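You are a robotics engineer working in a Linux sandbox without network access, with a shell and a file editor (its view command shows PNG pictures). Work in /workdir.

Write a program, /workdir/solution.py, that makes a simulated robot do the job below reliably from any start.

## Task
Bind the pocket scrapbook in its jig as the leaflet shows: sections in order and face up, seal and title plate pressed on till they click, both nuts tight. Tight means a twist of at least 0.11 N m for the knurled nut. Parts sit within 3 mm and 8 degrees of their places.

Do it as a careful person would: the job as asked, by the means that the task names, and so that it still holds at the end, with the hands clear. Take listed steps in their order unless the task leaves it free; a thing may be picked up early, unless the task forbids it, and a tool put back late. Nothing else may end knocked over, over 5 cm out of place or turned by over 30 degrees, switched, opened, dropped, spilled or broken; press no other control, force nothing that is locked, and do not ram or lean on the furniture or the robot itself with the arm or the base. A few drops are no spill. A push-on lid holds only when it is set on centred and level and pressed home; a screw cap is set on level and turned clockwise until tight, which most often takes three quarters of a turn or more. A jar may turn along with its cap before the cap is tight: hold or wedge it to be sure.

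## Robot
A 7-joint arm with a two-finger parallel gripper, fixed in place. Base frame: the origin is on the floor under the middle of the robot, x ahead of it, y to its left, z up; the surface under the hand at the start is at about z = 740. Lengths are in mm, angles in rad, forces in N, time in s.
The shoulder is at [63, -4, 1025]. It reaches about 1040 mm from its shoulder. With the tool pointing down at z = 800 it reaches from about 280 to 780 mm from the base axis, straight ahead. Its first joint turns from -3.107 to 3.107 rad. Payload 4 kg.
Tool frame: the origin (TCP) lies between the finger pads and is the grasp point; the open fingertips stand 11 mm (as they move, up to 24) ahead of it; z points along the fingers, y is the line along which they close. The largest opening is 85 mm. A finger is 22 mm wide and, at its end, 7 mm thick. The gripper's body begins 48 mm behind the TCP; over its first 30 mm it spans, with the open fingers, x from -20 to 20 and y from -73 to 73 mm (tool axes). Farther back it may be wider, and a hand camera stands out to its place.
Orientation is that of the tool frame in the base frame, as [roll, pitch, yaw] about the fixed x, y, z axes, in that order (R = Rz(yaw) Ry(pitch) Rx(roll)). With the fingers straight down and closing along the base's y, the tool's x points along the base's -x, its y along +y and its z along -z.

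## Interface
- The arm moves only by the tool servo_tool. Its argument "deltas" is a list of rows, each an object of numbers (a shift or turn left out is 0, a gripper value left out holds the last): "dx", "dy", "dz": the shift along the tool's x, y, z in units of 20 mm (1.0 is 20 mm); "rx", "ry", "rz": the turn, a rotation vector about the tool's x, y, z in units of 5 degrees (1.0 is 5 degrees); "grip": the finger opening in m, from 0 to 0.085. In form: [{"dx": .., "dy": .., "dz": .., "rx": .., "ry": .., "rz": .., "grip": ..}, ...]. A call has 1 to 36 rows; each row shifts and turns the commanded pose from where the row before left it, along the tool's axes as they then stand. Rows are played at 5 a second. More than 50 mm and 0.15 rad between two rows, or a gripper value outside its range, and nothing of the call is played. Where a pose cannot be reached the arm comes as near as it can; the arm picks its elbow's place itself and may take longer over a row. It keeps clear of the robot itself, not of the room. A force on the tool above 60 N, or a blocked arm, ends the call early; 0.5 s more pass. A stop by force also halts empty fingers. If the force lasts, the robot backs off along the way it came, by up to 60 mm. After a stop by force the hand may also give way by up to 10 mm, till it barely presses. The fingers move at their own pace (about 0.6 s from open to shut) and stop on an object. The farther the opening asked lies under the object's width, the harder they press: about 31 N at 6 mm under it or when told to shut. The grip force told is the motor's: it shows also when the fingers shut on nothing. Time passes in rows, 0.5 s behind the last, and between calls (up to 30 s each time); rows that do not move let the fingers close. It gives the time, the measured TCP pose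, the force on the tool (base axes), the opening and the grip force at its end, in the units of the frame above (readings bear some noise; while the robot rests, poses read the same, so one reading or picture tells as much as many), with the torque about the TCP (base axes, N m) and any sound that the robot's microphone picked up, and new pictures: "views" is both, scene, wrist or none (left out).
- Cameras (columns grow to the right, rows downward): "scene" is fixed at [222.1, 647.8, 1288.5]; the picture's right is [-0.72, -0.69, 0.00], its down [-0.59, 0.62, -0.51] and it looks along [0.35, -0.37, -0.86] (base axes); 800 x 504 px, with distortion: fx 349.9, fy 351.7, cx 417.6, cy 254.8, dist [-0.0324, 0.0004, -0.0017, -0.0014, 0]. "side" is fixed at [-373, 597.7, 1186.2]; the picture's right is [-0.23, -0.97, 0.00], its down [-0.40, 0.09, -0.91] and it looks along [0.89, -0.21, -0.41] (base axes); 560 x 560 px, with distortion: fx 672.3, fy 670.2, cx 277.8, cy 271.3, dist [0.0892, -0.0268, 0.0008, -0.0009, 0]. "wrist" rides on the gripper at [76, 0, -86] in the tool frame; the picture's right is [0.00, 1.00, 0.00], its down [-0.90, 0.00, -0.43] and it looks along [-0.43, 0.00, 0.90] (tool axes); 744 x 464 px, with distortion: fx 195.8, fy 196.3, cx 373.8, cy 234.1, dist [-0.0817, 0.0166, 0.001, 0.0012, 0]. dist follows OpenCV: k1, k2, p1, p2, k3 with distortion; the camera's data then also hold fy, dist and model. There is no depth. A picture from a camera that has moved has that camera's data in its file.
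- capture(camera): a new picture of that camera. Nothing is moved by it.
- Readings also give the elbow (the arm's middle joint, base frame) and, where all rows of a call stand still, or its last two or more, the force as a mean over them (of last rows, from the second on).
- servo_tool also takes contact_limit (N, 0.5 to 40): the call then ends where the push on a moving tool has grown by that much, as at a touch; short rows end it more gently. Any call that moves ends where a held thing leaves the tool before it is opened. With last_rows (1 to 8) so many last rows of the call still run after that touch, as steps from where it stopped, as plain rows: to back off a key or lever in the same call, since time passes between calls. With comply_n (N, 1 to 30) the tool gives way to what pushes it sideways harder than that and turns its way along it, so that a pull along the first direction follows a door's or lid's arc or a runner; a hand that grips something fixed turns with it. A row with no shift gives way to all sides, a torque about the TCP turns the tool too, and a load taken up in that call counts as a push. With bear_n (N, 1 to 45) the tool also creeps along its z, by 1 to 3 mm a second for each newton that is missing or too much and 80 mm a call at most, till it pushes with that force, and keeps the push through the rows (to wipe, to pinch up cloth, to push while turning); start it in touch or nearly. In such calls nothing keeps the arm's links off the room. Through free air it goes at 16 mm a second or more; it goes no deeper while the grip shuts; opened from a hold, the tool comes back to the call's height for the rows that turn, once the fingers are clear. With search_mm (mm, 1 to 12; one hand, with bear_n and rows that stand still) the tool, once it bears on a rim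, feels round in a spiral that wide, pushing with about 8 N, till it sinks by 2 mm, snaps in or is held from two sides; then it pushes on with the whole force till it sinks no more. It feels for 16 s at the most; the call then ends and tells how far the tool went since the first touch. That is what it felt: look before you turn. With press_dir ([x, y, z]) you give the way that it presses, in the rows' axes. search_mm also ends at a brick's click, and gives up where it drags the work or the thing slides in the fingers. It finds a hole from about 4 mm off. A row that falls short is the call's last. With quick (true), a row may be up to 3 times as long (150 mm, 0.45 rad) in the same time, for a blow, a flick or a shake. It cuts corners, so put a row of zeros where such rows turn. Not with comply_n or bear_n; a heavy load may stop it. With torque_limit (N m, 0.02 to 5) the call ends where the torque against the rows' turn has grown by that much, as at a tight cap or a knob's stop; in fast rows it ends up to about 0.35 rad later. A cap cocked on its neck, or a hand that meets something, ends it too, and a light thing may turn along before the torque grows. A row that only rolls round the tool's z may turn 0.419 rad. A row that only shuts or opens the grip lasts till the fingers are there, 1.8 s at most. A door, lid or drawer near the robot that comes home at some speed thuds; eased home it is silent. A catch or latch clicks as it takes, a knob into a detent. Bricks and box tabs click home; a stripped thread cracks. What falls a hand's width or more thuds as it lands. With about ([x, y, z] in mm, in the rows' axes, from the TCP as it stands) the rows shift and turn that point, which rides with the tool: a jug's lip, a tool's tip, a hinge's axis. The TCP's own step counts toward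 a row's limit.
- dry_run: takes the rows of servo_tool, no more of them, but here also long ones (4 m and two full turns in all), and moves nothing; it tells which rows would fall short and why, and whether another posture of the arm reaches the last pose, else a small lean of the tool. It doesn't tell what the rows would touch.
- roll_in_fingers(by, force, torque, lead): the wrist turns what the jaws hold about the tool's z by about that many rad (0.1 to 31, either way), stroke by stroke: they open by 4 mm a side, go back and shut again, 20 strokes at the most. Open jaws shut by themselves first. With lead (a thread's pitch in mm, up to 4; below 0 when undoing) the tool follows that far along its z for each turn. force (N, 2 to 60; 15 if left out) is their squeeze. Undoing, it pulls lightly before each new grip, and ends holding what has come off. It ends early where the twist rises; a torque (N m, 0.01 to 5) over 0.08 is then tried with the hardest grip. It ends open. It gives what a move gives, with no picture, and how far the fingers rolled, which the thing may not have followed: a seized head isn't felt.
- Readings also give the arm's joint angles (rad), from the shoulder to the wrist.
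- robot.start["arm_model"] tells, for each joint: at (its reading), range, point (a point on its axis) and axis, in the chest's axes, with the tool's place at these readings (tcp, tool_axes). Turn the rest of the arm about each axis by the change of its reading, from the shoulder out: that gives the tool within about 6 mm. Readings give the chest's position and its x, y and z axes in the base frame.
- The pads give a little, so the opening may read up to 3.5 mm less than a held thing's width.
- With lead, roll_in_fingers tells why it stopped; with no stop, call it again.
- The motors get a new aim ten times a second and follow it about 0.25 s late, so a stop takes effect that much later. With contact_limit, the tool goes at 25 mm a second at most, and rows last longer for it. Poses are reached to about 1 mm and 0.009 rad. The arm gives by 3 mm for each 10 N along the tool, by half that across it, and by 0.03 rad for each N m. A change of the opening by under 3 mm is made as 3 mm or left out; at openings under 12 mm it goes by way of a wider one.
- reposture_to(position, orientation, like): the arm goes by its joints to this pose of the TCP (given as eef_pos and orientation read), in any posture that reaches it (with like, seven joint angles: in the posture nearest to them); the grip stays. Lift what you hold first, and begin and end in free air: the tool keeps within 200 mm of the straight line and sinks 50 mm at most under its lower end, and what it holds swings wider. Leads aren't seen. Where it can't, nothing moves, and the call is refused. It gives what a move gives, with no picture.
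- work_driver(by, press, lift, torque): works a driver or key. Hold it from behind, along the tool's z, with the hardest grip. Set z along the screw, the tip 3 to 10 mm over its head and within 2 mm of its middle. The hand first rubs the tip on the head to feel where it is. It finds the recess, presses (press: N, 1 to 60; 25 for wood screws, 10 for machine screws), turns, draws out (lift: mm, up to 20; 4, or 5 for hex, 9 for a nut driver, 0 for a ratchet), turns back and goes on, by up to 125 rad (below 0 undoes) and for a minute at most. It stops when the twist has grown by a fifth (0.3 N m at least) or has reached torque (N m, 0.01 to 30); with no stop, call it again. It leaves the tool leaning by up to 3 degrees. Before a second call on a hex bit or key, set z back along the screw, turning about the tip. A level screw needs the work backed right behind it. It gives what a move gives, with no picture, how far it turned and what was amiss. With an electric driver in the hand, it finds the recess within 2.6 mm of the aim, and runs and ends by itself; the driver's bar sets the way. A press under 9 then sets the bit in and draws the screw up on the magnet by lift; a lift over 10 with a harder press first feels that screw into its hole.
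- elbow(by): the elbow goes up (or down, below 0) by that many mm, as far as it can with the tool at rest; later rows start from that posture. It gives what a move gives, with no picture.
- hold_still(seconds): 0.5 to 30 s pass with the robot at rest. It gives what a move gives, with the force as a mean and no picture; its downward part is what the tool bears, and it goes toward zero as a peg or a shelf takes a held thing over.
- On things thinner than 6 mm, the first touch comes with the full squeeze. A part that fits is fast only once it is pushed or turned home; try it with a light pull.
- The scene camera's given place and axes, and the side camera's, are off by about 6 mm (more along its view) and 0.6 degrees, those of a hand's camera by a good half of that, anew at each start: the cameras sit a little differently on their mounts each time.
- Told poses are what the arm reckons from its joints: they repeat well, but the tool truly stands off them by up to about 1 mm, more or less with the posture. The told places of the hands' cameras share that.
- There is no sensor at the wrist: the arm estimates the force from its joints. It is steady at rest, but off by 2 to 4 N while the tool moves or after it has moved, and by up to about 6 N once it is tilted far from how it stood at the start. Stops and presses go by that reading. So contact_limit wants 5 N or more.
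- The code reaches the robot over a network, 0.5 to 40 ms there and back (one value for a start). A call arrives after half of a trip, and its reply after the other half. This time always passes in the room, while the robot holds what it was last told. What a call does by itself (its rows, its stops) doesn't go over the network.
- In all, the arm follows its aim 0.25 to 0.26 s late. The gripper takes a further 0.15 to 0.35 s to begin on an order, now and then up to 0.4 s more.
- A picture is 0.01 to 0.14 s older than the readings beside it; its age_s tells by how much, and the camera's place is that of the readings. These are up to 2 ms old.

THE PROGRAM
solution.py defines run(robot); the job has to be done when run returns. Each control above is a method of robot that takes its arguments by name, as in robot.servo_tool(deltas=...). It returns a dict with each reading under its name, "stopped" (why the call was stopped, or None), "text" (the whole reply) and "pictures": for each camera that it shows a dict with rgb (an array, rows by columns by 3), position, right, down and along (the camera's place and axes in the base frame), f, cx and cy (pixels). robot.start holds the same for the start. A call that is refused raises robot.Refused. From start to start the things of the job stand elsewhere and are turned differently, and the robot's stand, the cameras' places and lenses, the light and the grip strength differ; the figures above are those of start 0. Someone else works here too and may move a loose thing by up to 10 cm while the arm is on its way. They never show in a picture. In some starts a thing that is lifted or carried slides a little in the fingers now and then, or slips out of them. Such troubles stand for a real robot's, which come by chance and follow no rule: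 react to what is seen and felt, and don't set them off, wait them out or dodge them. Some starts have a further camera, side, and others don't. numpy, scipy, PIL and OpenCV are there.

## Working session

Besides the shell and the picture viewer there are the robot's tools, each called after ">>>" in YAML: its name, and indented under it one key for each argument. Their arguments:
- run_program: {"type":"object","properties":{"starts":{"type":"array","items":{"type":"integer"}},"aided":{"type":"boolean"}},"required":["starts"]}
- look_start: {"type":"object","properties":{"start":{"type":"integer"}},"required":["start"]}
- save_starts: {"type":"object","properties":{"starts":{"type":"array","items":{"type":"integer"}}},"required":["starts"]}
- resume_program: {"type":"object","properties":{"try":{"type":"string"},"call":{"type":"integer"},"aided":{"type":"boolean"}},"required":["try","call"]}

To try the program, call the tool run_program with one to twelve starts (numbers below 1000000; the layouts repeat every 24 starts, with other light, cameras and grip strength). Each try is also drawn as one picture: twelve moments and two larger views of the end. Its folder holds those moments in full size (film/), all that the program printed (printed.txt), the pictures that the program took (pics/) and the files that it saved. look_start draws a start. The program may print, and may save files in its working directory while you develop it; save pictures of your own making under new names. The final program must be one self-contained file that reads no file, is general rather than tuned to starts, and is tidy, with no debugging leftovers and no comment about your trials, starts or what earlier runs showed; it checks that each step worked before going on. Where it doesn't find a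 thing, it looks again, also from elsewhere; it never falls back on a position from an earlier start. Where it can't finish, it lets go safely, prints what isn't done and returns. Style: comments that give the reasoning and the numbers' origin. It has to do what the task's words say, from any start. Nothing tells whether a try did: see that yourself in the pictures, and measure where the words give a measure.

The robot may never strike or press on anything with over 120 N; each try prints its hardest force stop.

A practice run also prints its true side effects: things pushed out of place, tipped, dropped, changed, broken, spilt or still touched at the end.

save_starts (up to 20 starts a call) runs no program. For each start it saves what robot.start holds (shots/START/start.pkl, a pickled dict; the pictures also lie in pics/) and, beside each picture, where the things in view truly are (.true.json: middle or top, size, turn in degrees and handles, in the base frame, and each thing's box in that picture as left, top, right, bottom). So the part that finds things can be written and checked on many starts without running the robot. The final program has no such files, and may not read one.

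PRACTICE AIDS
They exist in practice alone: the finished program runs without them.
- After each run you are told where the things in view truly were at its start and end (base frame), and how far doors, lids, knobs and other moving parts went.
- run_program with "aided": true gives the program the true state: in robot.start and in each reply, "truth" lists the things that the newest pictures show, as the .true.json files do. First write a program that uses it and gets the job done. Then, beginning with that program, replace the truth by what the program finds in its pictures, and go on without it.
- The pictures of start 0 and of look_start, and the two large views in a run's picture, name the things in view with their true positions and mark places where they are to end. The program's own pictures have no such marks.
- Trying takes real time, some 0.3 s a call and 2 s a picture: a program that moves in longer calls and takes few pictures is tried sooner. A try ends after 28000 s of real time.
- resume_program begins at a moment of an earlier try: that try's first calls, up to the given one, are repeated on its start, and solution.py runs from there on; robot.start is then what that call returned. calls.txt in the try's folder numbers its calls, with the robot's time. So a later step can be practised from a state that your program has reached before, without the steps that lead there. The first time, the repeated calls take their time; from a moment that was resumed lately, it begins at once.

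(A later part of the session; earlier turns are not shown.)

```bash
cd /workdir; cat src/20_arm.py src/30_parts.py
```

```text
# ---------------------------------------------------------------- the arm

ROW_MM, ROW_RAD = 20.0, math.radians(5)  # servo_tool's units
MOST_ROWS = 36
SHOULDER = np.array([60.0, 0.0, 1025.0])
WRIST_TO_TCP = 309.5  # from the arm's model, as is the 735 mm of upper arm and forearm together
REACH = 720.0  # shoulder to wrist, with the elbow still a little bent
MOST_WRIST_ROLL = math.radians(150)  # the last joint ends at 175 degrees
TOUCH = 6.0  # N; the force reading errs by up to 4 N while the arm moves


class Setback(Exception):
    """A step went wrong in a way that another try may mend."""


def downward(angle):
    """Tool axes with the fingers straight down and the camera's side (tool x) at this angle."""
    return np.c_[heading(angle), np.cross(-UP, heading(angle)), -UP]


def stance(pose):
    """A tool pose's roll against the direction away from the shoulder, and its lean in its own axes."""
    axis = np.cross(-UP, pose.R[:, 2])
    lean = unit(axis) * math.atan2(np.linalg.norm(axis), -pose.R[2, 2])
    upright = turn(-lean) @ pose.R
    return wrap(bearing(upright[:, 0]) - bearing(pose.p - SHOULDER)), lean @ upright


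def in_reach(tool):
    wrist = tool((0, 0, -WRIST_TO_TCP))
    return (np.linalg.norm(wrist - SHOULDER) <= REACH and level_gap(wrist, SHOULDER) > 230
            and abs(stance(tool)[0]) < MOST_WRIST_ROLL - 0.3 * tool.tilt)


def drawn_in(tool):
    """The same pose, shifted level toward the shoulder as far as it takes to reach it."""
    wrist = tool((0, 0, -WRIST_TO_TCP)) - SHOULDER
    excess = math.hypot(*wrist[:2]) - math.sqrt((REACH + 5) ** 2 - wrist[2] ** 2)
    return tool.shifted(-max(excess, 0.0) * unit(at_height(wrist, 0)))


def between(a, b, step):
    """Poses along the straight line from a to b. The hand rolls the way round that the last joint allows."""
    (roll_a, lean_a), (roll_b, lean_b) = stance(a), stance(b)
    first = roll_a + bearing(a.p - SHOULDER)
    roll = roll_b - roll_a + wrap(bearing(b.p - SHOULDER) - bearing(a.p - SHOULDER))
    swing = abs(roll) + np.linalg.norm(lean_b - lean_a)
    count = max(1, math.ceil(max(np.linalg.norm(b.p - a.p) / step, swing / 0.13)))  # a row turns 0.15 rad at most
    return [Pose(a.p + s * (b.p - a.p), downward(first + s * roll) @ turn(lean_a + s * (lean_b - lean_a)))
            for s in np.arange(1, count + 1) / count]


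class Arm:
    """The controls in terms of poses. aim is the commanded pose, from which the next rows count."""

    def __init__(self, robot):
        self.robot = robot
        self.mount = np.zeros(6)
        self.clicked = False
        self.read(robot.start)
        self.aim = self.pose

    def read(self, reply):
        self.reply = reply
        self.pose = Pose(reply["eef_pos"], Rotation.from_euler("xyz", reply["orientation"]).as_matrix())
        self.opening, self.stopped = reply["opening"], reply.get("stopped") or ""
        sounds = "".join(line for line in reply.get("text", "").splitlines() if line.startswith("heard"))
        self.clicked |= "snap" in sounds or "click" in sounds

    def rows(self, poses):
        rows = []
        for before, after in zip([self.aim] + poses, poses):
            step = np.r_[before.local(after.p) / ROW_MM, turn_vector(before.R.T @ after.R) / ROW_RAD]
            rows.append(dict(zip(("dx", "dy", "dz", "rx", "ry", "rz"), map(float, step))))
        return rows

    def play(self, poses, grip=None, **options):
        """Runs one row a pose. True if it ended at a touch that it was told to feel for."""
        for first in range(0, len(poses), MOST_ROWS):
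            part = poses[first:first + MOST_ROWS]
            rows = self.rows(part)
            if grip is not None:
                rows[0]["grip"] = float(np.clip(grip, 0, 85)) / 1000
            self.read(self.robot.servo_tool(deltas=rows, **options))
            self.aim = self.commanded([self.aim] + part, options)
            if self.stopped and options and "left the tool" not in self.stopped:
                return True
            if self.stopped:
                raise Setback(self.stopped)
        return False

    def commanded(self, poses, options):
        """Where the robot counts on from after a call along these poses."""
        if "row's line" in self.stopped:
            path = [pose for a, b in zip(poses, poses[1:]) for pose in between(a, b, 0.2)]
            return min(path, key=lambda pose: np.linalg.norm(pose.p - self.pose.p))
        last = poses[-1]
        if self.stopped or "bear_n" in options or np.linalg.norm(last.p - self.pose.p) > 5:
            return self.pose
        # The readings scatter about the commanded pose; leaning toward them keeps small errors from adding up.
        return last.nudged(0.4 * np.r_[self.pose.p - last.p, turn_vector(self.pose.R @ last.R.T)])

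    def move(self, *goals, step=35.0, **options):
        """Goes through the goals, step mm a row, and rests for a row so that a picture shows the last pose."""
        poses = [self.aim]
        for goal in goals:
            poses += map(drawn_in, between(poses[-1], goal, step))
        return self.play(poses[1:] + poses[-1:], **options)

    def feel(self, goal, step=3.0):
        """Goes slowly toward the goal; True if something was met on the way."""
        return self.move(goal, step=step, contact_limit=TOUCH)

    def rise(self, by, step=20.0):
        self.move(self.aim.shifted(by * UP), step=step)

    def settle(self, goal, within=0.4):
        """The joints stick and come to rest up to 1 mm off, elsewhere after each new approach of 3 mm or more."""
        for _ in range(6):
            self.move(goal.shifted(3 * UP), goal)
            twist = abs(turn_vector(self.pose.R @ goal.R.T)[2])
            if level_gap(self.pose.p, goal.p) + 20 * twist < within:
                break

    def grip(self, opening):
        self.play([self.aim], grip=opening)

    def bear(self, force):
        self.play([self.aim] * 4, bear_n=force)

    def roll(self, **options):
        self.read(self.robot.roll_in_fingers(**options))
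        self.aim = self.pose

    def look(self):
        picture = self.robot.capture(camera="wrist")["pictures"]["wrist"]
        return View(picture, self.mount, self.pose, self.opening)


# ---------------------------------------------------------------- the parts
# Sizes are measured on the kit. Each part's frame lies in the middle of its top face: x runs across the book,
# away from the spine, and y along the spine, toward the book's head.

TABLE, RACK_FLOOR, RAILS, JIG_TOP = 740.0, 743.0, 751.0, 758.0
POSTS = np.array([(-19.0, 35.0, 0.0), (-19.0, -35.0, 0.0)])
POST_HEIGHT = 63.0  # over the back cover's underside; the last 4 mm are a cone
BRACKET_HEIGHT = 4.8

JIG_PLATE = rectangle((50, 75), z=-0.8, piece=15)  # its rounded edge shows a little under the top
BRACKET = ((28.6, 54.7), (14.7, 54.7), (14.7, 62.7), (36.6, 62.7), (36.6, 36.7), (28.6, 36.7))
JIG_BRACKETS = joined(polygon([(sx * x, sy * y) for x, y in BRACKET], z=BRACKET_HEIGHT, sign=1)
                      for sx in (-1, 1) for sy in (-1, 1))

# Spreads for a fit (x, y, z in mm; roll, pitch, yaw in rad).
LYING = (4, 4, 4, 0.03, 0.03, 0.1)  # from one picture, which tells little of a tilt
ASKEW = (4, 4, 8, 0.12, 0.12, 0.1)
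FLAT = (2, 2, 0.3, 0.002, 0.002, 0.1)  # on a surface of known height


def jig_shape(eye):
    return JIG_BRACKETS.silhouette(eye, BRACKET_HEIGHT) + JIG_PLATE.upper_rim(eye)


def posts_shape(eye, low, high):
    return joined(rod(eye, post, low, high, 2.4, piece=5) for post in POSTS)


def holes(x):
    return joined(circle((x, y, 0), 2.9, 4, weight=1.5) for y in POSTS[:, 1])


def best(fits):
    return max(fits, key=lambda fit: fit.quality)


def hole_contrast(view, pose, x, y):
    """A hole's colour against the face round it, as a logarithm."""
    hole, face = (view.colours(pose, circle((x, y, 0), radius, 2)) for radius in (1.0, 5.3))
    return np.log(hole.mean(0) / np.median(face, 0))


class Part:
    """A kind of loose part: how it is seen and how it is held."""

    name = ""
    half, thick = (0.0, 0.0), 0.0
    place = (0.0, 0.0)  # in the book's frame
    flat = None  # its outline from above
    step = 1.3  # mm a pixel when a picture is searched for it; about what the hand camera gives from 250 mm
    yaws = half_turn(3)  # 1.5 degrees off moves a board's corner by one such pixel
    flips = (0.0,)  # turns that the flat outline doesn't tell apart but the full shape does
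    twins = (0.0,)  # turns that no picture tells apart
    spins = (0.0,)  # turns that make no difference to the part at all
    least = 0.5  # the quality from which a fit is believed
    sides = (math.pi / 2, -math.pi / 2)  # where the hand camera may point, in the part's frame
    grip_at = (0.0, 0.0)
    width = 0.0  # between the jaws
    slack = 7.0  # between each open jaw and the part
    tips = -1.0  # the fingertips' height over the part's underside
    stands = 0.0  # what stands up from its top face
    give = 0.0
    shifts = (0.0,)  # of the grip along the jaws
    rolls = (0.0,)  # degrees by which the jaws may stand askew to the part's sides
    most_pitch, most_roll = 6.0, 2.0  # degrees that the hand may lean when it sets the part in the book

    def shape(self, eye):
        return self.flat.upper_rim(eye)

    def tint(self, view):
        return view

    def likeness(self, view, pose):
        """From 0 to 1: whether the colours at this pose are the part's. Edges alone fit many things."""
        return 1.0

    def fit(self, views, guess, sigma, reaches=(5, 3, 2, 1.5)):
        fit = Fit([self.tint(view) for view in views], self.shape, guess, sigma, reaches)
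        fit.quality = fit.support * min(1.0, fit.shown / 0.8) * max(self.likeness(view, fit.pose) for view in views)
        return fit

    def match(self, views, guess):
        return best(self.fit(views, guess.spun(flip), LYING) for flip in self.flips)

    def sightings(self, view, centre, half, rests):
        """The fits of this part in a square of the picture, best first. rests are heights it may lie on."""
        fits = []
        for rest in rests:
            plan = Plan(self.tint(view), at_height(centre, rest + self.thick), half, self.step)
            guesses = plan.matches(self.flat, self.yaws, 0.3, min(self.half))
            fits += [self.match([view], guess) for guess in guesses]
        kept = []
        for fit in sorted(fits, key=lambda fit: -fit.quality):
            if fit.quality > self.least and all(level_gap(fit.pose.p, k.pose.p) > min(self.half) for k in kept):
                kept.append(fit)
        return kept

    def nearest(self, pose, other):
        """Of the poses that look the same as pose, the one turned most like other."""
        return min((pose.spun(turned) for turned in self.twins), key=lambda p: abs(wrap(p.yaw - other.yaw)))

    def corners(self):
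        x, y = self.half
        return box_corners((-x, x), (-y, y), (0, -self.thick))


class Section(Part):
    half, thick, width = (27.0, 53.0), 4.4, 54.0
    flat = rectangle(half)
    flips = (0.0, math.pi)
    shifts = (0.0, 15.0, -15.0)  # the rails begin 33 mm from the middle, and a finger is 22 mm wide
    rolls = (0.0, 2.0, -2.0, 4.0, -4.0)  # at 4 degrees one finger stands 4 mm lower than the other

    def __init__(self, name):
        self.name = name

    def shape(self, eye):
        return self.flat.upper_rim(eye) + holes(POSTS[0, 0])

    def likeness(self, view, pose):
        """A busy print can pass for holes, so the margin between the holes must also be plain."""
        rgb, seen, _ = view.plan(pose @ Pose((POSTS[0, 0], 0, 0)), (5, 26), 1.0)
        grey = np.log(np.maximum(rgb.mean(-1), 0) + 40)
        busy = np.abs(cv2.GaussianBlur(grey, (0, 0), 0.8) - cv2.GaussianBlur(grey, (0, 0), 3))
        pierced = max(np.abs(hole_contrast(view, pose, x, y)).max() for x, y, _ in POSTS)
        return ramp(busy[seen].mean() if seen.any() else 0.05, 0.2, 0.0) * ramp(pierced, -0.15, 0.25)


class FrontCover(Section):
    half, thick, width = (28.0, 54.0), 3.0, 56.0
    flat = rectangle(half)


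class BackCover(Part):
    """It is taken by both posts: they stand clear of whatever the cover lies on or against."""

    name = "back cover"
    half, thick = (28.0, 54.0), 3.0
    paper = rectangle((24, 50), sign=-1)  # pale, inside a dark border
    border = rectangle((27.9, 53.8), sign=1, weight=0.5)
    flat = paper + border
    flips = (0.0, math.pi)
    sides = (0.0, math.pi)
    grip_at, width, slack, tips = (POSTS[0, 0], 0.0), 74.8, 5.1, 28.0
    stands = 32.0
    rolls = (0.0, 2.0, -2.0)

    def board(self, eye):
        return self.paper + self.border.silhouette(eye, self.thick)

    def shape(self, eye):
        return self.board(eye) + posts_shape(eye, 2, 55)

    def likeness(self, view, pose):
        border, paper = (view.colours(pose, rectangle(half)).mean(-1) for half in ((26, 52), (20, 46)))
        return ramp(np.percentile(border, 70) / np.median(paper), 0.8, 0.6)

    def match(self, views, guess):
        # A tilt swings the posts far out of place, so the board alone gives it first.
        guess = Fit(views, self.board, guess, ASKEW, (7, 5, 3, 2)).pose
        return best(self.fit(views, guess.spun(flip), LYING, (8, 5, 3, 2, 1.5)) for flip in self.flips)


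class Strip(Part):
    name, place = "brass strip", (POSTS[0, 0], 0.0)
    half, thick, width, slack = (8.0, 51.0), 3.0, 16.0, 4.5
    flat = rectangle(half) + holes(0)
    twins = spins = (0.0, math.pi)
    shifts = (0.0, 6.0, -6.0)  # the bars of its stand begin 20 mm from the middle
    rolls = (0.0, 4.0, -4.0, 8.0, -8.0, 12.0, -12.0)  # it is narrow, so both fingers still reach it
    most_pitch, most_roll = 10.0, 4.0

    def shape(self, eye):
        return rectangle(self.half).upper_rim(eye) + holes(0)

    def likeness(self, view, pose):
        face = view.colours(pose, rectangle((4, 27)))
        brassy = ramp(np.percentile(face[:, 2] / face[:, 0], 30), 1.2, 0.6)
        return brassy * ramp(max(hole_contrast(view, pose, 0, y).mean() for y in POSTS[:, 1]), 0.0, -0.5)


class Emblem(Part):
    """What is pressed into a frame on the front cover. The jaws close along the spine, clear of the posts."""

    step = 0.9
    sides = (0.0, math.pi)
    slack = 5.0
    tips = 2.3  # the frames stand 1.5 mm proud of the cover
    most_pitch = 0.0


class Plate(Emblem):
    name, place = "title plate", (9.5, 24.0)
    half, thick, width = (15.0, 9.0), 5.0, 18.0
    label = rectangle((12.8, 6.9), sign=-1, piece=4, trim=1)
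    flat = label
    yaws = half_turn(6)
    twins = (0.0, math.pi)

    def shape(self, eye):
        return self.label + rectangle(self.half, piece=5, weight=0.3).upper_rim(eye)

    def likeness(self, view, pose):
        """A white label with dark lettering, in a brass rim that has much less blue in it."""
        paper, rim = (view.colours(pose, rectangle(half)) for half in ((11, 5), (14.2, 8.2)))
        lettering = view.colours(pose, line((-9, 0, 0), (9, 0, 0), UP, piece=4))
        whiter = np.median(paper[:, 2] / paper[:, 0]) - np.percentile(rim[:, 2] / rim[:, 0], 70)
        return ramp(whiter, 0.0, 0.1) * ramp(lettering.mean() / np.median(paper.mean(-1)), 1.05, 0.9)


class Seal(Emblem):
    name, place = "seal", (9.5, -24.0)
    half, thick, width = (14.0, 14.0), 7.0, 28.0
    # The wax's radius every 15 degrees, with the bee upright. Its lobes tell how the seal is turned.
    radii = (12.7, 12.1, 11.7, 11.6, 11.5, 11.6, 11.5, 11.7, 12.4, 12.7, 12.0, 11.3,
             11.2, 12.9, 12.7, 11.6, 11.5, 11.8, 11.9, 11.8, 11.5, 11.4, 11.8, 12.5)
    wax = polygon([r * heading(k * math.pi / 12) for k, r in enumerate(radii)], trim=0, sign=1)
    flat = circle((0, 0, 0), 11.9)
    yaws = (0.0,)
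    flips = np.radians(np.arange(0, 360, 20))

    def shape(self, eye):
        return self.wax.silhouette(eye, 4.0)

    def likeness(self, view, pose):
        red, green, _ = view.colours(pose, circle((0, 0, 0), 9, 4)).T
        return ramp(np.percentile((red - green) / (red + 30), 20), 0.15, 0.35)

    def tint(self, view):
        """Red shows dark and all else pale, which hides the brass rim and the shadows beside the wax."""
        green_share = (view.rgb[..., 1:2] + 2) / (view.rgb[..., :1] + 2)
        return view.recoloured(np.repeat(20 + 400 * np.clip(green_share - 0.35, 0, 0.45), 3, -1))


class Nut(Part):
    name = "nut"
    half, thick, width = (8.0, 8.0), 10.5, 16.0
    bore = circle((0, 0, 0), 2.6, 4, sign=1, weight=1.5)
    flat = circle((0, 0, 0), 8) + bore
    step = 0.9
    yaws = (0.0,)
    sides = spins = np.radians(np.arange(0, 360, 15))
    tips = 5.5  # the turning fingers sweep over the seal, whose top lies 4 mm over a tight nut's underside
    most_pitch = 0.0

    def shape(self, eye):
        return circle((0, 0, 0), 8, 10).upper_rim(eye) + self.bore

    def likeness(self, view, pose):
        """A smooth face round a dark bore, and another colour beyond it on most sides."""
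        face, beyond = (np.log(view.colours(pose, circle((0, 0, 0), radius, 4))) for radius in (5.3, 10.5))
        rough = np.abs(face - np.roll(face, 1, 0)).mean()
        apart = np.percentile(np.abs(beyond - np.median(face, 0)).max(-1), 30)
        return ramp(hole_contrast(view, pose, 0, 0).mean(), -0.1, -0.4) * ramp(rough, 0.14, 0.07) * ramp(apart, 0, 0.15)


BACK, STRIP, PLATE, SEAL, NUT = BackCover(), Strip(), Plate(), Seal(), Nut()
# In the leaflet's order.
BOARDS = [Section(name + " section") for name in (
    "road map", "marbled", "ledger", "bus ticket", "postage", "music", "blue patterned", "moth", "dictionary",
    "shell")] + [FrontCover("front cover")]
```

```bash
cd /workdir; cat src/40_grasp.py src/50_book.py src/55_stock.py
```

```text
# ---------------------------------------------------------------- choosing a grasp

FINGER_HALF = 11.0
PITCHES = (0, 3, -3, 6, -6, *(sign * degrees for degrees in range(10, 51, 5) for sign in (1, -1)))
# What is known to be free, in the jig's frame: the racks end about 330 mm to either side, the table some way
# beyond, and the leaflet leans back from about 170 mm behind the jig.
FREE_SIDE, FREE_BACK = 410.0, 170.0


def hand_points(opening):
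    """Points all over the hand, in the tool frame: gripper, camera housing and wrist."""
    wrist = np.array([48 * heading(k * math.pi / 4) + z * UP for k in range(8) for z in (-110, -310)])
    hulls = hand_hulls(opening) + [box_corners((50, 100), (-25, 25), (-75, -130)), wrist]
    return np.unique(np.vstack([((hull[:, None] + hull) / 2).reshape(-1, 3) for hull in hulls]), axis=0)


class Grasp:
    """A way to hold a part. tool is the tool's pose in the part's frame.

    A pitch (about the line on which the jaws close) or a roll leans the hand back toward the robot, for parts
    that an upright hand can't reach. room is how far the fingers' lowest corner may go under the part.
    """

    def __init__(self, part, side, pitch, roll, shift, room):
        pitched = downward(side) @ turn((0, math.radians(pitch), 0))
        R = pitched @ turn((math.radians(roll), 0, 0))
        corner = FINGER_HALF * abs(pitched[2, 0]) + (part.width / 2 + 4) * abs(R[2, 1])
        # Leaning fingers meet the part with their lowest corner, so they go on till that is at its middle.
        tip = (np.array([*part.grip_at, max(part.tips, corner - room) - part.thick]) + shift * heading(side)
               + FINGER_HALF * at_height(pitched[:, 2], 0))
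        self.part, self.side = part, side
        self.tool = Pose(tip - R[:, 2] * fingertip(part.width), R)
        self.opening = min(part.width + 2 * part.slack, 85.0)
        self.upright = abs(pitch) <= part.most_pitch and abs(roll) <= part.most_roll
        self.cost = abs(pitch) + 3 * abs(roll) + 0.15 * abs(shift)

    def over(self, pose, height=0.0, back=0.0):
        """The tool's pose on its way in to a part at pose; back draws the camera more nearly over the part."""
        way = height * (UP - 0.5 * at_height(self.tool.R[:, 2], 0)) - back * self.upright * heading(self.side)
        return pose @ self.tool.shifted(way)

    def spin_for(self, seat):
        """The seat, turned as the part allows, that suits the wrist best; None if the hand can't get there."""
        seats = [seat.spun(spin) for spin in self.part.spins]
        seats = [s for s in seats if self.upright and in_reach(self.over(s)) and in_reach(self.over(s, 50))]
        return min(seats, key=lambda s: abs(stance(self.over(s))[0]), default=None)


def crowding(grasp, pose, book, points):
    """How far (mm) the hand stands out of the space known to be free when it takes a part at pose."""
    part = book.jig.local(pose.p)
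    hand = np.vstack([book.jig.local(tool(points)) for tool in (grasp.over(pose), grasp.over(pose, 75, 35))])
    height = hand[:, 2] + JIG_TOP - TABLE
    beside = np.abs(hand[:, 0]).max() - max(FREE_SIDE, abs(part[0]) + 25)
    behind = (hand[:, 1] - 0.5 * height).max() - max(FREE_BACK, part[1] + 15)
    low = RAILS + 15 - TABLE - height[np.tile(points[:, 2] < -40, 2)].min()  # the body over racks and boards
    struck = not book.covers(part) and book.covers(hand, 3).any()
    return max(beside, 0) + max(behind, 0) + 10 * max(low, 0) + 40 * struck


def choose_grasp(part, pose, seat, book, failed=()):
    """The easiest grasp on a part at pose, best one that can take it straight to seat; None if out of reach.

    Costs are in degrees of pitch. failed holds tool poses that came to nothing, and their like is avoided.
    """
    raised = pose.tilt < 0.05 and abs(pose.p[2] - part.thick - RAILS) < 2
    room = RAILS - RACK_FLOOR - 1 if raised else 0.0
    grasps = [Grasp(part, side, pitch, roll, shift, room)
              for side in part.sides for pitch in PITCHES for roll in part.rolls for shift in part.shifts]
    points = hand_points(grasps[0].opening)
    chosen, least = None, 150.0
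    for grasp in sorted(grasps, key=lambda grasp: grasp.cost):
        if grasp.cost >= least:
            break
        tool = grasp.over(pose)
        if not (in_reach(tool) and in_reach(grasp.over(pose, 25))):
            continue
        cost = grasp.cost + abs(stance(tool)[0]) + crowding(grasp, pose, book, points)
        cost += 25 * (grasp.spin_for(seat) is None)  # it would have to be set down and taken again
        cost += sum(10 * ramp(level_gap(tool.p, f.p) / 15 + np.linalg.norm(turn_vector(f.R.T @ tool.R)), 1, 0)
                    for f in failed)
        if cost < least:
            chosen, least = grasp, cost
    return chosen


# ---------------------------------------------------------------- the book in its jig

class Book:
    """pose is the middle of the back cover's underside; it has 0.6 mm of play in the jig."""

    def __init__(self, jig):
        self.jig = self.pose = jig
        self.layers = []
        self.nuts = []  # the posts that have one

    @property
    def top(self):
        return sum(part.thick for part in self.layers)

    def seat(self, part):
        """Where the part goes next."""
        if part is NUT:
            place = POSTS[len(self.nuts), :2]
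        else:
            place = part.place
        return self.pose @ Pose((*place, self.top + part.thick))

    def covers(self, points, margin=0.0):
        """Whether points in the jig's frame lie in the jig or the book."""
        x, y, z = np.moveaxis(np.asarray(points), -1, 0)
        x, y, z = np.abs(x) - margin, np.abs(y) - margin, z - margin
        return (x < 50) & (y < 75) & (z < BRACKET_HEIGHT) | (x < 28) & (y < 54) & (z < POST_HEIGHT + 5) & bool(self.layers)

    def shape(self, eye):
        """The posts count most; what lies on them, and the jig, may be half a millimetre off."""
        jig = jig_shape(eye)
        if not self.layers:
            return jig
        middles = jig.points.mean(1)
        sight = (eye - middles) / (eye[2] - middles[:, 2:])
        passing = middles + sight * (np.linspace(6, max(self.top, 6), 8)[:, None, None] - middles[:, 2:])
        hidden = ((np.abs(passing[..., 0]) < 29) & (np.abs(passing[..., 1]) < 55)).any(0)
        outlines = [jig.only(~hidden).moved(0, 0.15), posts_shape(eye, self.top + 1, POST_HEIGHT - 5)]
        for layer in range(len(self.layers) - 1 - (self.layers[-1] is STRIP), len(self.layers)):
            part = self.layers[layer]
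            origin = np.array([*part.place, sum(p.thick for p in self.layers[:layer + 1])])
            rim = part.board(eye - origin) if part is BACK else rectangle(part.half).upper_rim(eye - origin)
            outlines.append(rim.moved(origin, 0.4))
        return joined(outlines)

    def fit(self, views, guess):
        return Fit(views, self.shape, guess, (3, 3, 0.7, 0.001, 0.001, 0.05))

    def stand_at(self, pose):
        self.jig = self.pose = Pose.level(at_height(pose.p, JIG_TOP), pose.yaw)


# ---------------------------------------------------------------- the loose parts on the table

def table_colour(view, jig):
    """The bare table's colour, which stands for the light and the camera's colour cast."""
    rgb, seen, _ = view.plan(Pose(at_height(jig.p, TABLE), jig.R), (380, 170), 2.0)
    rgb = cv2.GaussianBlur(rgb, (0, 0), 1)
    rough = cv2.GaussianBlur(np.abs(cv2.Laplacian(rgb.mean(-1), cv2.CV_32F)), (0, 0), 2)
    high, low = rgb.max(-1), rgb.min(-1)
    return np.median(rgb[seen & (high < 235) & (low > 0.68 * high) & (rough < np.percentile(rough[seen], 40))], 0)


def looks(view, pose, table):
    """What tells the boards apart, as logarithms of colour ratios, and how far this picture can be trusted."""
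    rgb, seen, points = view.plan(pose, (24, 49), 1.0)
    x, y, _ = np.moveaxis(pose.local(points), -1, 0)
    margin, page = seen & (x < -12) & (np.abs(np.abs(y) - 35) > 7), seen & (x > -6)
    if margin.sum() < 150 or page.sum() < 600:
        return np.zeros(len(LOOKS_SPREAD)), 0.0
    colour = np.log(np.clip(rgb, 0, 255) + 8)
    # Pale paper burns out in full light, so the margin's darkest third gives its colour.
    darkest = colour[margin][colour[margin].sum(1) <= np.percentile(colour[margin].sum(1), 30)]
    paper = np.median(darkest, 0) - np.log(table + 8)
    lightness = np.percentile(colour[margin].mean(1), 80) - np.log(table + 8).mean()
    mask = page.astype(np.float32)
    ground = cv2.GaussianBlur(colour * mask[..., None], (0, 0), 4) / (cv2.GaussianBlur(mask, (0, 0), 4) + 1e-6)[..., None]
    printing = (colour - ground)[page]
    shade, strength = printing.mean(1), np.sqrt((printing ** 2).mean()) + 1e-4
    ink = printing[shade <= np.percentile(shade, 6)].mean(0)
    ink /= np.abs(ink).mean() + 1e-6
    colourful = np.sqrt(((printing - shade[:, None]) ** 2).mean()) / strength
    cast = colour[page].mean(0) - colour[margin].mean(0)
    hues = [c[channel] - c[1] for c in (paper, ink, cast) for channel in (0, 2)]
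    unburnt = (rgb[margin | page].max(-1) < 250).mean()
    return np.r_[hues, lightness, math.log(strength), colourful], 0.1 + unburnt


LOOKS = np.array([
    (0.05, 0.05, 0.15, 0.13, 0.00, 0.01, 0.31, -2.96, 0.32),  # road map
    (0.88, -0.29, 0.81, -0.37, -0.35, 0.18, -0.06, -1.69, 0.43),  # marbled
    (-0.26, -0.24, 0.63, -0.20, 0.01, -0.00, 0.11, -2.96, 0.41),  # ledger
    (0.03, -0.39, 0.26, -0.49, 0.10, -0.02, 0.26, -2.51, 0.37),  # bus ticket
    (0.21, 0.37, -0.64, 0.26, -0.13, -0.11, 0.12, -2.12, 0.38),  # postage
    (0.10, -0.15, 0.08, -0.23, -0.01, 0.02, 0.31, -2.76, 0.18),  # music
    (-0.37, 0.19, -0.64, 0.16, 0.18, -0.04, 0.25, -2.72, 0.48),  # blue patterned
    (0.21, -0.38, 0.20, -0.18, -0.03, 0.08, 0.15, -2.37, 0.53),  # moth
    (0.06, 0.02, 0.03, -0.04, -0.01, 0.01, 0.05, -3.20, 0.11),  # dictionary
    (0.10, 0.11, 0.55, -0.44, -0.02, -0.04, 0.37, -3.27, 0.42),  # shell
    (-0.20, -0.10, 0.12, -0.38, 0.33, -0.06, -0.81, -1.77, 0.22),  # front cover
])
LOOKS_SPREAD = np.array((0.07, 0.09, 0.15, 0.15, 0.03, 0.05, 0.26, 0.54, 0.08))


def misfit(features):
    """For each board, how unlike it these looks are. One stray feature counts for little."""
    return 2.5 * np.log1p(((features - LOOKS) / LOOKS_SPREAD) ** 2 / 4).sum(-1)


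class Track:
    """A thing seen on the table, and what all its pictures say."""

    def __init__(self, pose, quality=0.0):
        self.pose, self.quality = pose, quality
        self.strikes = 0  # close looks that didn't bear it out
        self.misfits, self.weight = np.zeros(len(BOARDS)), 1e-6

    def doubt(self, part):
        unlike = self.misfits[BOARDS.index(part)] / self.weight if part in BOARDS else 0.0
        return unlike + 20 * (1 - self.quality) + 8 * self.strikes


class Stock:
    """The parts that still lie about. The boards share one list, and are told apart all together."""

    def __init__(self, book, table):
        self.book, self.table = book, table
        self.boards = []
        self.last_seen = {}  # the poses of parts that are no longer where they were
        self.bare = []  # free places on the table
        self.others = {part: [] for part in (BACK, PLATE, SEAL, STRIP, NUT)}

    def tracks(self, part):
        return self.others.get(part, self.boards)

    def note(self, view, part, centre, half, rests):
        """Searches a picture for parts of this kind, and returns the tracks of those seen."""
        seen = []
        for fit in part.sightings(view, centre, half, rests):
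            if self.bound(part, fit.pose):
                continue
            misfits, weight = np.zeros(len(BOARDS)), 0.0
            if part in BOARDS:
                features, weight = looks(view, fit.pose, self.table)
                misfits, weight = misfit(features), weight * fit.quality
            track = next((t for t in self.tracks(part) if level_gap(t.pose.p, fit.pose.p) < min(part.half)
                          and t not in seen and misfits[t.misfits.argmin()] - misfits.min() < 15), None)
            if track is None:
                track = Track(self.last_seen.get(part, self.book.pose))
                self.tracks(part).append(track)
            track.pose, track.quality = part.nearest(fit.pose, track.pose), max(track.quality, fit.quality)
            track.misfits, track.weight = track.misfits + weight * misfits, track.weight + weight
            seen.append(track)
        return seen

    def bound(self, part, pose):
        """Whether what is seen at this pose belongs to the book already."""
        at = self.book.pose.local(pose.p)
        if part is NUT:
            return any(level_gap(at, post) < 8 for post in self.book.nuts)
        return part in BOARDS and level_gap(at, (0, 0)) < 8 and at[2] < self.book.top + 2.5

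    def likeliest(self, part):
        """The track that is this part, or None."""
        tracks = self.tracks(part)
        wanted = [board for board in BOARDS if board not in self.book.layers] if part in BOARDS else [part]
        # Each part may also stay without a track, at a doubt that a true sighting doesn't reach.
        doubts = np.array([[track.doubt(p) for track in tracks] + [MOST_DOUBT] * len(wanted) for p in wanted])
        column = linear_sum_assignment(doubts)[1][wanted.index(part)]
        return tracks[column] if column < len(tracks) else None

    def put(self, part, track, pose):
        track.pose = pose
        self.tracks(part).append(track)

    def forget(self, part, track):
        self.tracks(part).remove(track)


MOST_DOUBT = 25.0


def bare_places(view, jig, table, radius):
    """Points of the table between the racks' front and back with nothing within radius."""
    plan = Plan(view, at_height(view.camera.p, TABLE), 300, 2.0)
    hue = np.log(cv2.GaussianBlur(np.maximum(plan.rgb, 0), (0, 0), 1.5) + 8) - np.log(table + 8)
    bare = plan.seen & (plan.steepness < 0.05) & (np.ptp(hue, axis=-1) < 0.2)
    room = plan.step * cv2.distanceTransform(np.pad(bare, 1).astype(np.uint8), cv2.DIST_L2, 5)[1:-1, 1:-1]
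    # A wall beyond the table's rim is as plain as the table, but doesn't join up with what lies round the racks.
    patches = cv2.connectedComponents((room > 3).astype(np.uint8))[1]
    table_top = np.isin(patches, patches[(room > 3) & (np.abs(jig.local(plan.points)[..., 0]) < 330)])
    points = plan.points[::8, ::8][(table_top & (room > radius))[::8, ::8]]
    return [point for point in points if np.all(np.abs(jig.local(point)[:2]) < (480, 130))]
```

```bash
cd /workdir; cat src/60_job.py
```

```text
# ---------------------------------------------------------------- the job

OVER_POSTS = JIG_TOP + POST_HEIGHT + 14  # the height at which fingertips and parts cross the table
# Places for the TCP in the jig's frame. From 150 mm up the camera shows 300 mm to either side, and from 110 mm
# before the TCP to 185 mm behind it.
RACK_LOOKOUTS = [(-215, -120, 150), (-215, 10, 150), (215, 10, 150), (215, -120, 150)]
LOOKOUTS = [(0, -130, 150), (0, 50, 150), (-270, 50, 160), (-290, -130, 160), (250, -130, 150), (250, 50, 150),
            (0, -60, 230), (-300, -40, 230)]
# Sideways shifts (mm) for further tries at a seat, a little under the 1.3 mm that the posts' cones take up.
NUDGES = [(0, 0, 0), (0, 0, 0), (1.1, 0, 0), (-1.1, 0, 0), (0, 1.1, 0), (0, -1.1, 0)]
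SLOT_PITCH = 88.0  # of the boards on a rack
NUT_TORQUE = 0.17  # N m; half as much again as tight
NUT_PITCH, NUT_ENTRY = 1.0, 4.0  # mm a turn, and how far a nut drops over the cone before its thread takes


class Job:
    def __init__(self, robot):
        self.arm = Arm(robot)
        self.book = self.stock = None
        self.grasp = self.held = None  # the grasp in use, and the held part's pose in the tool frame
        self.track = None  # what was known of the held part
        self.spin = 0.0  # of its seat
        self.vacated = []  # poses on the rails from which boards were taken
        self.book_views = []

    # ------------------------------------------------------------ getting about

    def hang(self, tool):
        """How far the fingers, and what they hold, reach down from the TCP."""
        points = box_corners((-FINGER_HALF, FINGER_HALF), (-45, 45), (fingertip(0),))
        if self.grasp:
            points = np.vstack([points, self.held(self.grasp.part.corners())])
        return tool.p[2] - tool(points)[:, 2].min()

    def travel(self, goal, **options):
        """Up, across above the posts, and down."""
        start = self.arm.aim
        corners = [Pose(at_height(pose.p, max(pose.p[2], OVER_POSTS + self.hang(pose))), pose.R) for pose in (start, goal)]
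        self.arm.move(*corners, goal, **options)

    def look_from(self, place):
        jig = self.book.jig
        self.travel(Pose(jig(place), downward(jig.yaw + math.pi / 2)), grip=0)
        return self.arm.look()

    def look_closely(self, point):
        """A picture from 170 mm up with the camera a little beyond the point, so that the fingers hide nothing."""
        x, y, z = self.book.jig.local(point)
        return self.look_from((np.clip(x, -330, 300), min(y - 70, 70), max(z, 0) + 100))

    # ------------------------------------------------------------ finding the jig

    def unwind(self):
        """Near the last joint's end a pose doesn't tell on which side of it the hand stands."""
        angle = self.arm.reply["joint angles"][6]
        excess = angle - np.clip(angle, -2.4, 2.4)
        start = self.arm.aim
        self.arm.play([start.nudged(np.r_[0, 0, 0, -excess * share * UP]) for share in np.linspace(0, 1, 8)], grip=0)

    def jig_guesses(self, views):
        """Likely poses of the jig, best first. Its y points away from the robot, as the leaflet shows it."""
        fits = []
        for view in views:
            plan = Plan(view, at_height(view.camera.p, JIG_TOP + BRACKET_HEIGHT), 650, 2.0)
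            flat = JIG_BRACKETS + JIG_PLATE
            fits += [(plan.score(flat, pose), pose) for pose in plan.matches(flat, half_turn(4), 0.3, 40, 3)]
        poses = [Pose.level(at_height(pose.p, JIG_TOP), pose.yaw) for _, pose in sorted(fits, key=lambda f: -f[0])]
        return [pose.spun(math.pi * (pose.local(SHOULDER)[1] > 0)) for pose in poses
                if 300 < level_gap(pose.p, SHOULDER) < REACH]

    def find_jig(self):
        arm = self.arm
        pictures = arm.robot.start["pictures"]
        views = [View(pictures["scene"]), arm.look()]
        self.unwind()
        home = arm.aim
        for roll in (None, 0.0, 1.6, -1.6):
            if roll is not None:
                self.travel(Pose(home.p, downward(bearing(home.p - SHOULDER) + roll)))
                views = [arm.look()]
            for guess in self.jig_guesses(views)[:2]:
                self.book = Book(guess)
                high = self.look_from((0, -60, 200))
                for pose in self.jig_guesses([high])[:1]:
                    if self.calibrate(pose, high):
                        self.stock = Stock(self.book, table_colour(high, self.book.jig))
                        return
        raise Setback("the jig is not in sight")

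    def calibrate(self, guess, high):
        """Pictures of the jig from several sides and heights give both its pose and the camera's true mount."""
        fit = Fit([high], jig_shape, guess, (10, 10, 15, 0.002, 0.002, 0.1), (8, 5, 3, 2, 1.5))
        if fit.support < 0.5:
            return False
        away, views = bearing(guess.p - SHOULDER), [high]
        for degrees, height in ((90, 105), (30, 105), (-30, 105), (-90, 105), (-90, 40), (30, 40)):
            self.travel(Pose(guess.p + height * UP, downward(away + math.radians(degrees))), grip=70 * (height < 50))
            views.append(self.arm.look())
        fit = Fit(views, jig_shape, guess, (10, 10, 0.1, 0.002, 0.002, 0.1), (12, 8, 5, 3, 2, 1.5), np.zeros(6))
        if fit.support < 0.5:
            return False
        self.arm.mount, self.book, self.book_views = fit.mount, Book(fit.pose), views[-2:]
        return True

    # ------------------------------------------------------------ finding parts

    def rests(self, part, near):
        """The heights that a part may lie on near this point."""
        rests = [TABLE, RAILS] if part is not BACK else [TABLE + 1, RAILS, RAILS + 10]  # it may lie aslant
        if level_gap(near, self.book.pose.p) < 130 and part in self.stock.last_seen:
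            rests += [JIG_TOP + 2, JIG_TOP + self.book.top, JIG_TOP + POST_HEIGHT]
        return rests

    def survey_boards(self):
        """Sees every board, and each once from close by, before the first is named."""
        for place in RACK_LOOKOUTS:
            view = self.look_from(place)
            self.stock.note(view, BOARDS[0], view.camera.p, 260, [RAILS])
            self.stock.bare += bare_places(view, self.book.jig, self.stock.table, 64)
        tracks = [track for track in map(self.stock.likeliest, BOARDS) if track]
        for track in sorted(tracks, key=lambda track: -self.book.jig.local(track.pose.p)[0]):
            self.stock.note(self.look_closely(track.pose.p), BOARDS[0], track.pose.p, 130, [RAILS])

    def find(self, part):
        """The part's track. If there is none, looks round where it was last, then all over the table."""
        if part in self.stock.last_seen and not self.stock.likeliest(part):
            near = self.stock.last_seen[part].p
            self.stock.note(self.look_closely(near), part, near, 170, self.rests(part, near))
        start = self.stock.last_seen.get(part, self.book.jig @ Pose(USUALLY.get(part, (0, 0, 0)))).p
        for place in sorted(LOOKOUTS, key=lambda place: level_gap(self.book.jig(place), start) + 3 * place[2]):
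            if self.stock.likeliest(part):
                break
            view = self.look_from(place)
            self.stock.note(view, part, view.camera.p, 280, self.rests(part, view.camera.p))
        track = self.stock.likeliest(part)
        if track is None:
            raise Setback(f"the {part.name} is not in sight")
        return track

    def measure(self, part, views, guess):
        """A part's full pose from two pictures. One that lies flat at a known height is held to that."""
        tilts = [0.12 if reach > 20 else 0.03 for reach in part.half[::-1]]  # a short side shows no tilt
        fit = part.fit(views, guess, (4, 4, 6, *tilts, 0.1), (7, 5, 3, 2, 1.5))
        rest = min((TABLE, RACK_FLOOR, RAILS), key=lambda rest: abs(fit.pose.p[2] - part.thick - rest))
        if abs(fit.pose.p[2] - part.thick - rest) < 2 and fit.pose.tilt < (0.03 if part.half[1] > 20 else 0.1):
            fit = part.fit(views, Pose.level(at_height(fit.pose.p, rest + part.thick), fit.pose.yaw), FLAT)
        return fit

    # ------------------------------------------------------------ taking and setting down

    def close_in(self, part, failed):
        """Comes to 30 mm over the part with a grasp for it. It is looked at anew, for it may have been moved."""
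        arm, stock = self.arm, self.stock
        for _ in range(10):
            track = self.find(part)
            planned, seat = track.pose, self.book.seat(part)
            grasp = choose_grasp(part, planned, seat, self.book, failed)
            if grasp is None:
                self.rake(part, track)
                continue
            self.travel(grasp.over(planned, 75, 35), grip=grasp.opening)
            views = [arm.look()]
            if track not in stock.note(views[0], part, planned.p, 130, [planned.p[2] - part.thick]):
                stock.forget(part, track)
                stock.last_seen[part] = planned
                continue
            if stock.likeliest(part) is not track or not alike(track.pose, planned, 8, 0.2):
                continue
            arm.move(grasp.over(track.pose, 30))
            views.append(arm.look())
            fit = self.measure(part, views, track.pose)
            if fit.quality < part.least:
                track.strikes += 1
                continue
            track.pose = fit.pose
            final = choose_grasp(part, fit.pose, seat, self.book, failed)
            if final and alike(final.tool, grasp.tool, 25, 0.25):
                return track, final
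            if in_reach(grasp.over(fit.pose)):
                return track, grasp
        raise Setback(f"found no way to take the {part.name}")

    def take(self, part):
        arm, failed = self.arm, []
        for _ in range(4):
            track, grasp = self.close_in(part, failed)
            goal = grasp.over(track.pose)
            arm.settle(grasp.over(track.pose, part.thick + 8 - min(part.tips, 0) + part.stands), within=0.8)
            # The last 2 mm are no loss: there the fingertips may meet what the part lies on.
            if not arm.feel(goal, step=5) or np.linalg.norm(arm.pose.p - goal.p) < 2:
                arm.grip(part.width - 10)
                if abs(arm.opening - part.width + part.give) < 3:
                    break
                arm.grip(grasp.opening)
            failed.append(goal)
            arm.move(grasp.over(track.pose, 40), step=15)
        else:
            raise Setback(f"the fingers don't get round the {part.name}")
        self.grasp, self.held, self.track = grasp, arm.pose.inverse() @ track.pose, track
        self.held.p[1] = grasp.tool.inverse().p[1]  # the jaws centre it
        self.stock.forget(part, track)
        if part in BOARDS and track.pose.tilt < 0.02 and abs(track.pose.p[2] - part.thick - RAILS) < 1:
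            self.vacated.append(track.pose)
        arm.rise(25)
        self.check_hold()

    def check_hold(self):
        """Measures how the part sits in the fingers; it may have slid along them or turned between them."""
        arm, part = self.arm, self.grasp.part
        if arm.opening < part.width - 6:
            raise Setback(f"the {part.name} has left the fingers")
        along = np.abs(heading(self.grasp.side))
        sigma = np.r_[1 + 3 * along[:2], 0.7, 0.05 - 0.035 * along[:2], 0.03]
        if part.half[1] < 20:
            sigma[3:5] = 0.005
        fit = part.fit([arm.look()], arm.pose @ self.held, sigma, (8, 5, 3, 2, 1.5))
        if fit.support < 0.45:
            raise Setback(f"the {part.name} sits askew in the fingers")
        self.held = arm.pose.inverse() @ fit.pose
        return fit

    def tool_for(self, pose):
        return pose @ self.held.inverse()

    def let_go(self):
        opening, self.grasp = self.grasp.opening, None
        self.arm.grip(opening)

    def spare_place(self):
        """A free pose for the held part, from which an upright hand can take it to the book."""
        part, jig = self.grasp.part, self.book.jig

        def first_usable(poses):
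            for pose in sorted(poses, key=lambda pose: level_gap(pose.p, self.arm.pose.p)):
                if in_reach(self.tool_for(pose)) and in_reach(self.tool_for(pose).shifted(30 * UP)):
                    grasp = choose_grasp(part, pose.shifted(8 * unit(at_height(pose.p - SHOULDER, 0))),
                                         self.book.seat(part), self.book)
                    if grasp and grasp.cost == 0 and grasp.spin_for(self.book.seat(part)):
                        return pose
            return None

        rest = RAILS if part.half[1] > 40 else RACK_FLOOR  # the rails lie 36 mm either side of a board's middle
        taken = [track.pose.p for track in self.stock.boards if track.quality > 0.7]
        spins = (*part.spins, math.pi)
        pose = first_usable(Pose(at_height(slot.p, rest + part.thick), slot.R).spun(spin)
                            for slot in self.vacated for spin in spins
                            if all(level_gap(slot.p, point) > 75 for point in taken))
        return pose or first_usable(Pose.level(at_height(point, TABLE + part.thick), jig.yaw + spin)
                                    for point in self.stock.bare for spin in spins)

    def set_aside(self):
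        arm, part = self.arm, self.grasp.part
        pose = self.spare_place()
        if pose is None:
            raise Setback(f"found no free place for the {part.name}")
        self.travel(self.tool_for(pose).shifted(25 * UP))
        arm.feel(self.tool_for(pose).shifted(-3 * UP), step=4)
        self.let_go()
        self.stock.put(part, self.track, pose)
        arm.rise(30)

    def fetch(self, part):
        """Gets the part into an upright hand, and returns the turn of its seat that the wrist can reach."""
        for _ in range(3):
            if not self.grasp:
                self.take(part)
            seat = self.book.seat(part)
            spun = self.grasp.spin_for(seat)
            if spun and self.tool_for(spun).tilt < math.radians(part.most_pitch + 5):
                return spun.yaw - seat.yaw
            self.set_aside()
        raise Setback(f"found no grip on the {part.name} that fits into the book")

    def rake(self, part, track):
        """Draws a board that no grasp reaches along its rails, by two fingertips behind its far side."""
        arm, pose = self.arm, track.pose
        outward = pose.R[:, 0] * np.sign(pose.R[:, 0] @ (pose.p - SHOULDER))
        nearer = [pose.local(other.pose.p) for other in self.stock.boards if other is not track and other.quality > 0.7]
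        way = min([SLOT_PITCH] + [abs(x) - 2 * part.half[0] - 25 for x, y, _ in nearer
                                  if abs(y) < 2 * part.half[1] and x * (outward @ pose.R[:, 0]) < 0])
        corner = at_height(pose.p + (part.half[0] + 14) * outward, max(pose.p[2] - part.thick - 3, TABLE + 1.5))
        for degrees in range(10, 51, 5):
            R = downward(bearing(outward)) @ turn((0, math.radians(degrees), 0))
            start = Pose(corner - R @ (-FINGER_HALF, 0, fingertip(30)), R)
            if in_reach(start) and way > 20:
                self.travel(start.shifted(40 * UP), grip=30)
                if not arm.feel(start, step=5):
                    arm.move(start.shifted(-(way + 14 - 7 * math.tan(math.radians(degrees))) * outward), step=5,
                             contact_limit=12)
                    track.pose = pose.shifted(-way * outward)
                arm.move(arm.aim.shifted(8 * outward + 30 * UP), step=15)
                return
        self.stock.forget(part, track)

    # ------------------------------------------------------------ building the book

    def approach(self):
        """Stops beside the book, where the held part doesn't hide it, and measures where it stands now."""
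        arm, book = self.arm, self.book
        part = self.grasp.part
        for _ in range(3):
            over = Pose(at_height(book.seat(part).p, OVER_POSTS + part.thick), book.pose.R).spun(self.spin)
            tool = self.tool_for(over)
            across = tool.R[:, 1] * (1 if tool.R[:, 1] @ book.pose.R[:, 0] > -0.5 else -1)
            views = []
            for aside in (45 * across - 45 * tool.R[:, 0], -70 * across - 45 * tool.R[:, 0]):
                self.travel(tool.shifted(aside))
                views.append(arm.look())
                views[-1].blank((arm.pose @ self.held)(part.corners()))
                fit = book.fit(views[-1:], book.pose)
                if len(views) == 1 and fit.support > 0.5 and alike(fit.pose, book.pose, 1.5, 0.02):
                    views += self.book_views
                    break
            fit = book.fit(views, book.pose)
            if fit.support > 0.5:
                book.stand_at(fit.pose)
                self.book_views = views
                return
            self.refind_book(views)
        raise Setback("the book is not in sight")

    def refind_book(self, views):
        book, fits = self.book, []
        outline, height = (rectangle(book.layers[0].half), min(book.top, 50)) if book.layers else (JIG_BRACKETS, 0)
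        for view in views:
            plan = Plan(view, at_height(book.pose.p, JIG_TOP + height), 200, 1.3)
            for pose in plan.matches(outline, book.pose.yaw + half_turn(3) - math.pi / 2, 0.25, 25, 5):
                fits.append(book.fit(views, Pose(at_height(pose.p, JIG_TOP), pose.R)))
        if fits:
            book.stand_at(max(fits, key=lambda fit: fit.support * fit.shown).pose)

    def offer(self, height, nudge):
        """Holds the part this high over its seat, lined up with it; returns the tool's pose at the seat."""
        part = self.grasp.part
        self.approach()
        seat = self.book.seat(part).shifted(self.book.pose.R @ nudge).spun(self.spin)
        self.arm.move(self.tool_for(seat).shifted((OVER_POSTS - JIG_TOP - self.book.top) * UP))
        self.arm.move(self.tool_for(seat).shifted((height + 5) * UP), step=15)
        self.check_hold()
        self.arm.settle(self.tool_for(seat).shifted(height * UP))
        return self.tool_for(seat)

    def short_of(self, seated):
        return self.arm.pose.p[2] - seated.p[2]

    def view_book(self):
        """Lifts the open hand off the book and looks at it from two sides."""
        arm, book = self.arm, self.book
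        arm.move(Pose(at_height(arm.aim.p, OVER_POSTS + 20), arm.aim.R))
        self.book_views = [arm.look()]
        arm.move(arm.aim.shifted(book.pose.R @ (-45, 0, 0) - 30 * arm.aim.R[:, 0]))
        self.book_views.append(arm.look())
        return self.book_views

    def lay_back_cover(self):
        arm, book = self.arm, self.book
        self.spin = self.fetch(BACK)
        for nudge in NUDGES:
            seated = self.offer(BRACKET_HEIGHT + 3, 0.7 * np.array(nudge))
            arm.feel(seated.shifted(-3 * UP), step=2)
            if self.short_of(seated) < 1.8:
                break
            arm.rise(15)
        self.let_go()
        fit = BACK.fit(self.view_book(), book.seat(BACK), ASKEW)
        # On a bracket's top one side would lie 5 mm high, a tilt of 0.045 at the least.
        if fit.quality < BACK.least or not alike(fit.pose, book.seat(BACK), 2.5, 0.025):
            self.stock.put(BACK, self.track, fit.pose)
            raise Setback("the back cover doesn't lie between the brackets")
        book.layers.append(BACK)
        book.stand_at(fit.pose)

    def thread(self, part):
        """Slides a board or the strip down the posts."""
        arm, book = self.arm, self.book
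        self.spin = self.fetch(part)
        free = POST_HEIGHT - book.top
        for nudge in NUDGES:
            seated = self.offer(free + 3, nudge)
            if not arm.feel(seated.shifted((free - 7) * UP), step=2):
                break
            arm.rise(12)
        else:
            raise Setback(f"the {part.name} doesn't go onto the posts")
        arm.feel(seated.shifted(-2 * UP), step=5)
        seat = book.seat(part)
        self.let_go()
        for _ in range(3):
            fit = part.fit(self.view_book(), seat, (2, 2, 5, 0.05, 0.1, 0.03), (8, 5, 3, 2, 1.5))
            if fit.support > 0.4 and alike(fit.pose, seat, 3, 0.06):
                book.layers.append(part)
                return
            self.push_down(book.pose((POSTS[0, 0] + 3, 0, book.top + part.thick)), [10])
        self.stock.last_seen[part] = seat
        raise Setback(f"the {part.name} doesn't lie flat in the book")

    def push_down(self, point, forces):
        """Presses on a point of the book with shut fingers, harder and harder until a click is heard."""
        arm = self.arm
        tool = Pose(point + fingertip(0) * UP, downward(self.book.pose.yaw))
        self.travel(Pose(at_height(tool.p, OVER_POSTS + fingertip(0)), tool.R), grip=0)
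        arm.feel(tool.shifted(-3 * UP), step=4)
        for force in forces:
            arm.bear(force)
            if arm.clicked:
                break
        arm.rise(15)

    def press_on(self, part):
        arm = self.arm
        self.spin = self.fetch(part)
        for nudge in NUDGES:
            seated = self.offer(6, nudge)
            arm.clicked = False
            arm.feel(seated.shifted(-3 * UP), step=2)
            for force in (12, 22, 30):
                if not arm.clicked:
                    arm.bear(force)
            if arm.clicked:
                break
            arm.rise(12)
        else:
            raise Setback(f"the {part.name} doesn't click")
        arm.bear(3)
        self.let_go()
        self.view_book()

    def screw_on(self):
        arm, book = self.arm, self.book
        self.spin = self.fetch(NUT)
        free = POST_HEIGHT - book.top
        for nudge in NUDGES:
            seated = self.offer(free + 3, nudge)
            touched = arm.feel(seated.shifted((free - NUT_ENTRY - 2.5) * UP), step=2)
            if touched and self.short_of(seated) < free - NUT_ENTRY / 2:
                break
            arm.rise(12)
        else:
            raise Setback("the nut doesn't go onto its post")
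        entered, rolled = arm.pose.p[2], 0.0
        self.grasp = None
        for _ in range(4):
            arm.roll(by=15, lead=NUT_PITCH, torque=NUT_TORQUE)
            rolled += arm.reply["fingers rolled"]
            if arm.stopped:
                break
        if "torque asked" not in arm.stopped or entered - arm.pose.p[2] < 4:
            raise Setback("the nut isn't tight")
        book.nuts.append(POSTS[len(book.nuts)])
        self.view_book()

    # ------------------------------------------------------------ setbacks

    def recover(self):
        """After a setback: notes where a lost part went, and lifts the hand clear."""
        arm = self.arm
        if self.grasp and (arm.opening < self.grasp.part.width - 6 or "left the tool" in arm.stopped):
            self.stock.last_seen[self.grasp.part] = arm.pose @ self.held
            self.grasp = None
        arm.feel(Pose(at_height(arm.aim.p, max(arm.aim.p[2], OVER_POSTS + self.hang(arm.aim))), arm.aim.R), step=5)
        if self.grasp:
            self.set_aside()

    def attempt(self, step, *arguments):
        for _ in range(8):
            try:
                step(*arguments)
                return True
            except Setback as setback:
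                print("setback:", setback)
            for _ in range(3):
                try:
                    self.recover()
                    break
                except Setback as setback:
                    print("setback:", setback)
        return False


def alike(a, b, mm, rad):
    return np.linalg.norm(a.p - b.p) < mm and np.linalg.norm(turn_vector(a.R.T @ b.R)) < rad


USUALLY = {BACK: (-215, -120, 0), PLATE: (0, -130, 0), SEAL: (0, -130, 0), STRIP: (0, 50, 0), NUT: (0, 50, 0)}


def run(robot):
    job = Job(robot)
    steps = [("finding the jig", job.find_jig), ("back cover", job.lay_back_cover),
             ("telling the sections apart", job.survey_boards),
             *((board.name, job.thread, board) for board in BOARDS),
             ("title plate", job.press_on, PLATE), ("seal", job.press_on, SEAL), ("brass strip", job.thread, STRIP),
             ("first nut", job.screw_on), ("second nut", job.screw_on)]
    while steps and job.attempt(*steps[0][1:]):
        steps.pop(0)
    job.attempt(job.arm.rise, 60)
    print("Not done: " + ", ".join(step[0] for step in steps) if steps else "The scrapbook is bound.")
```

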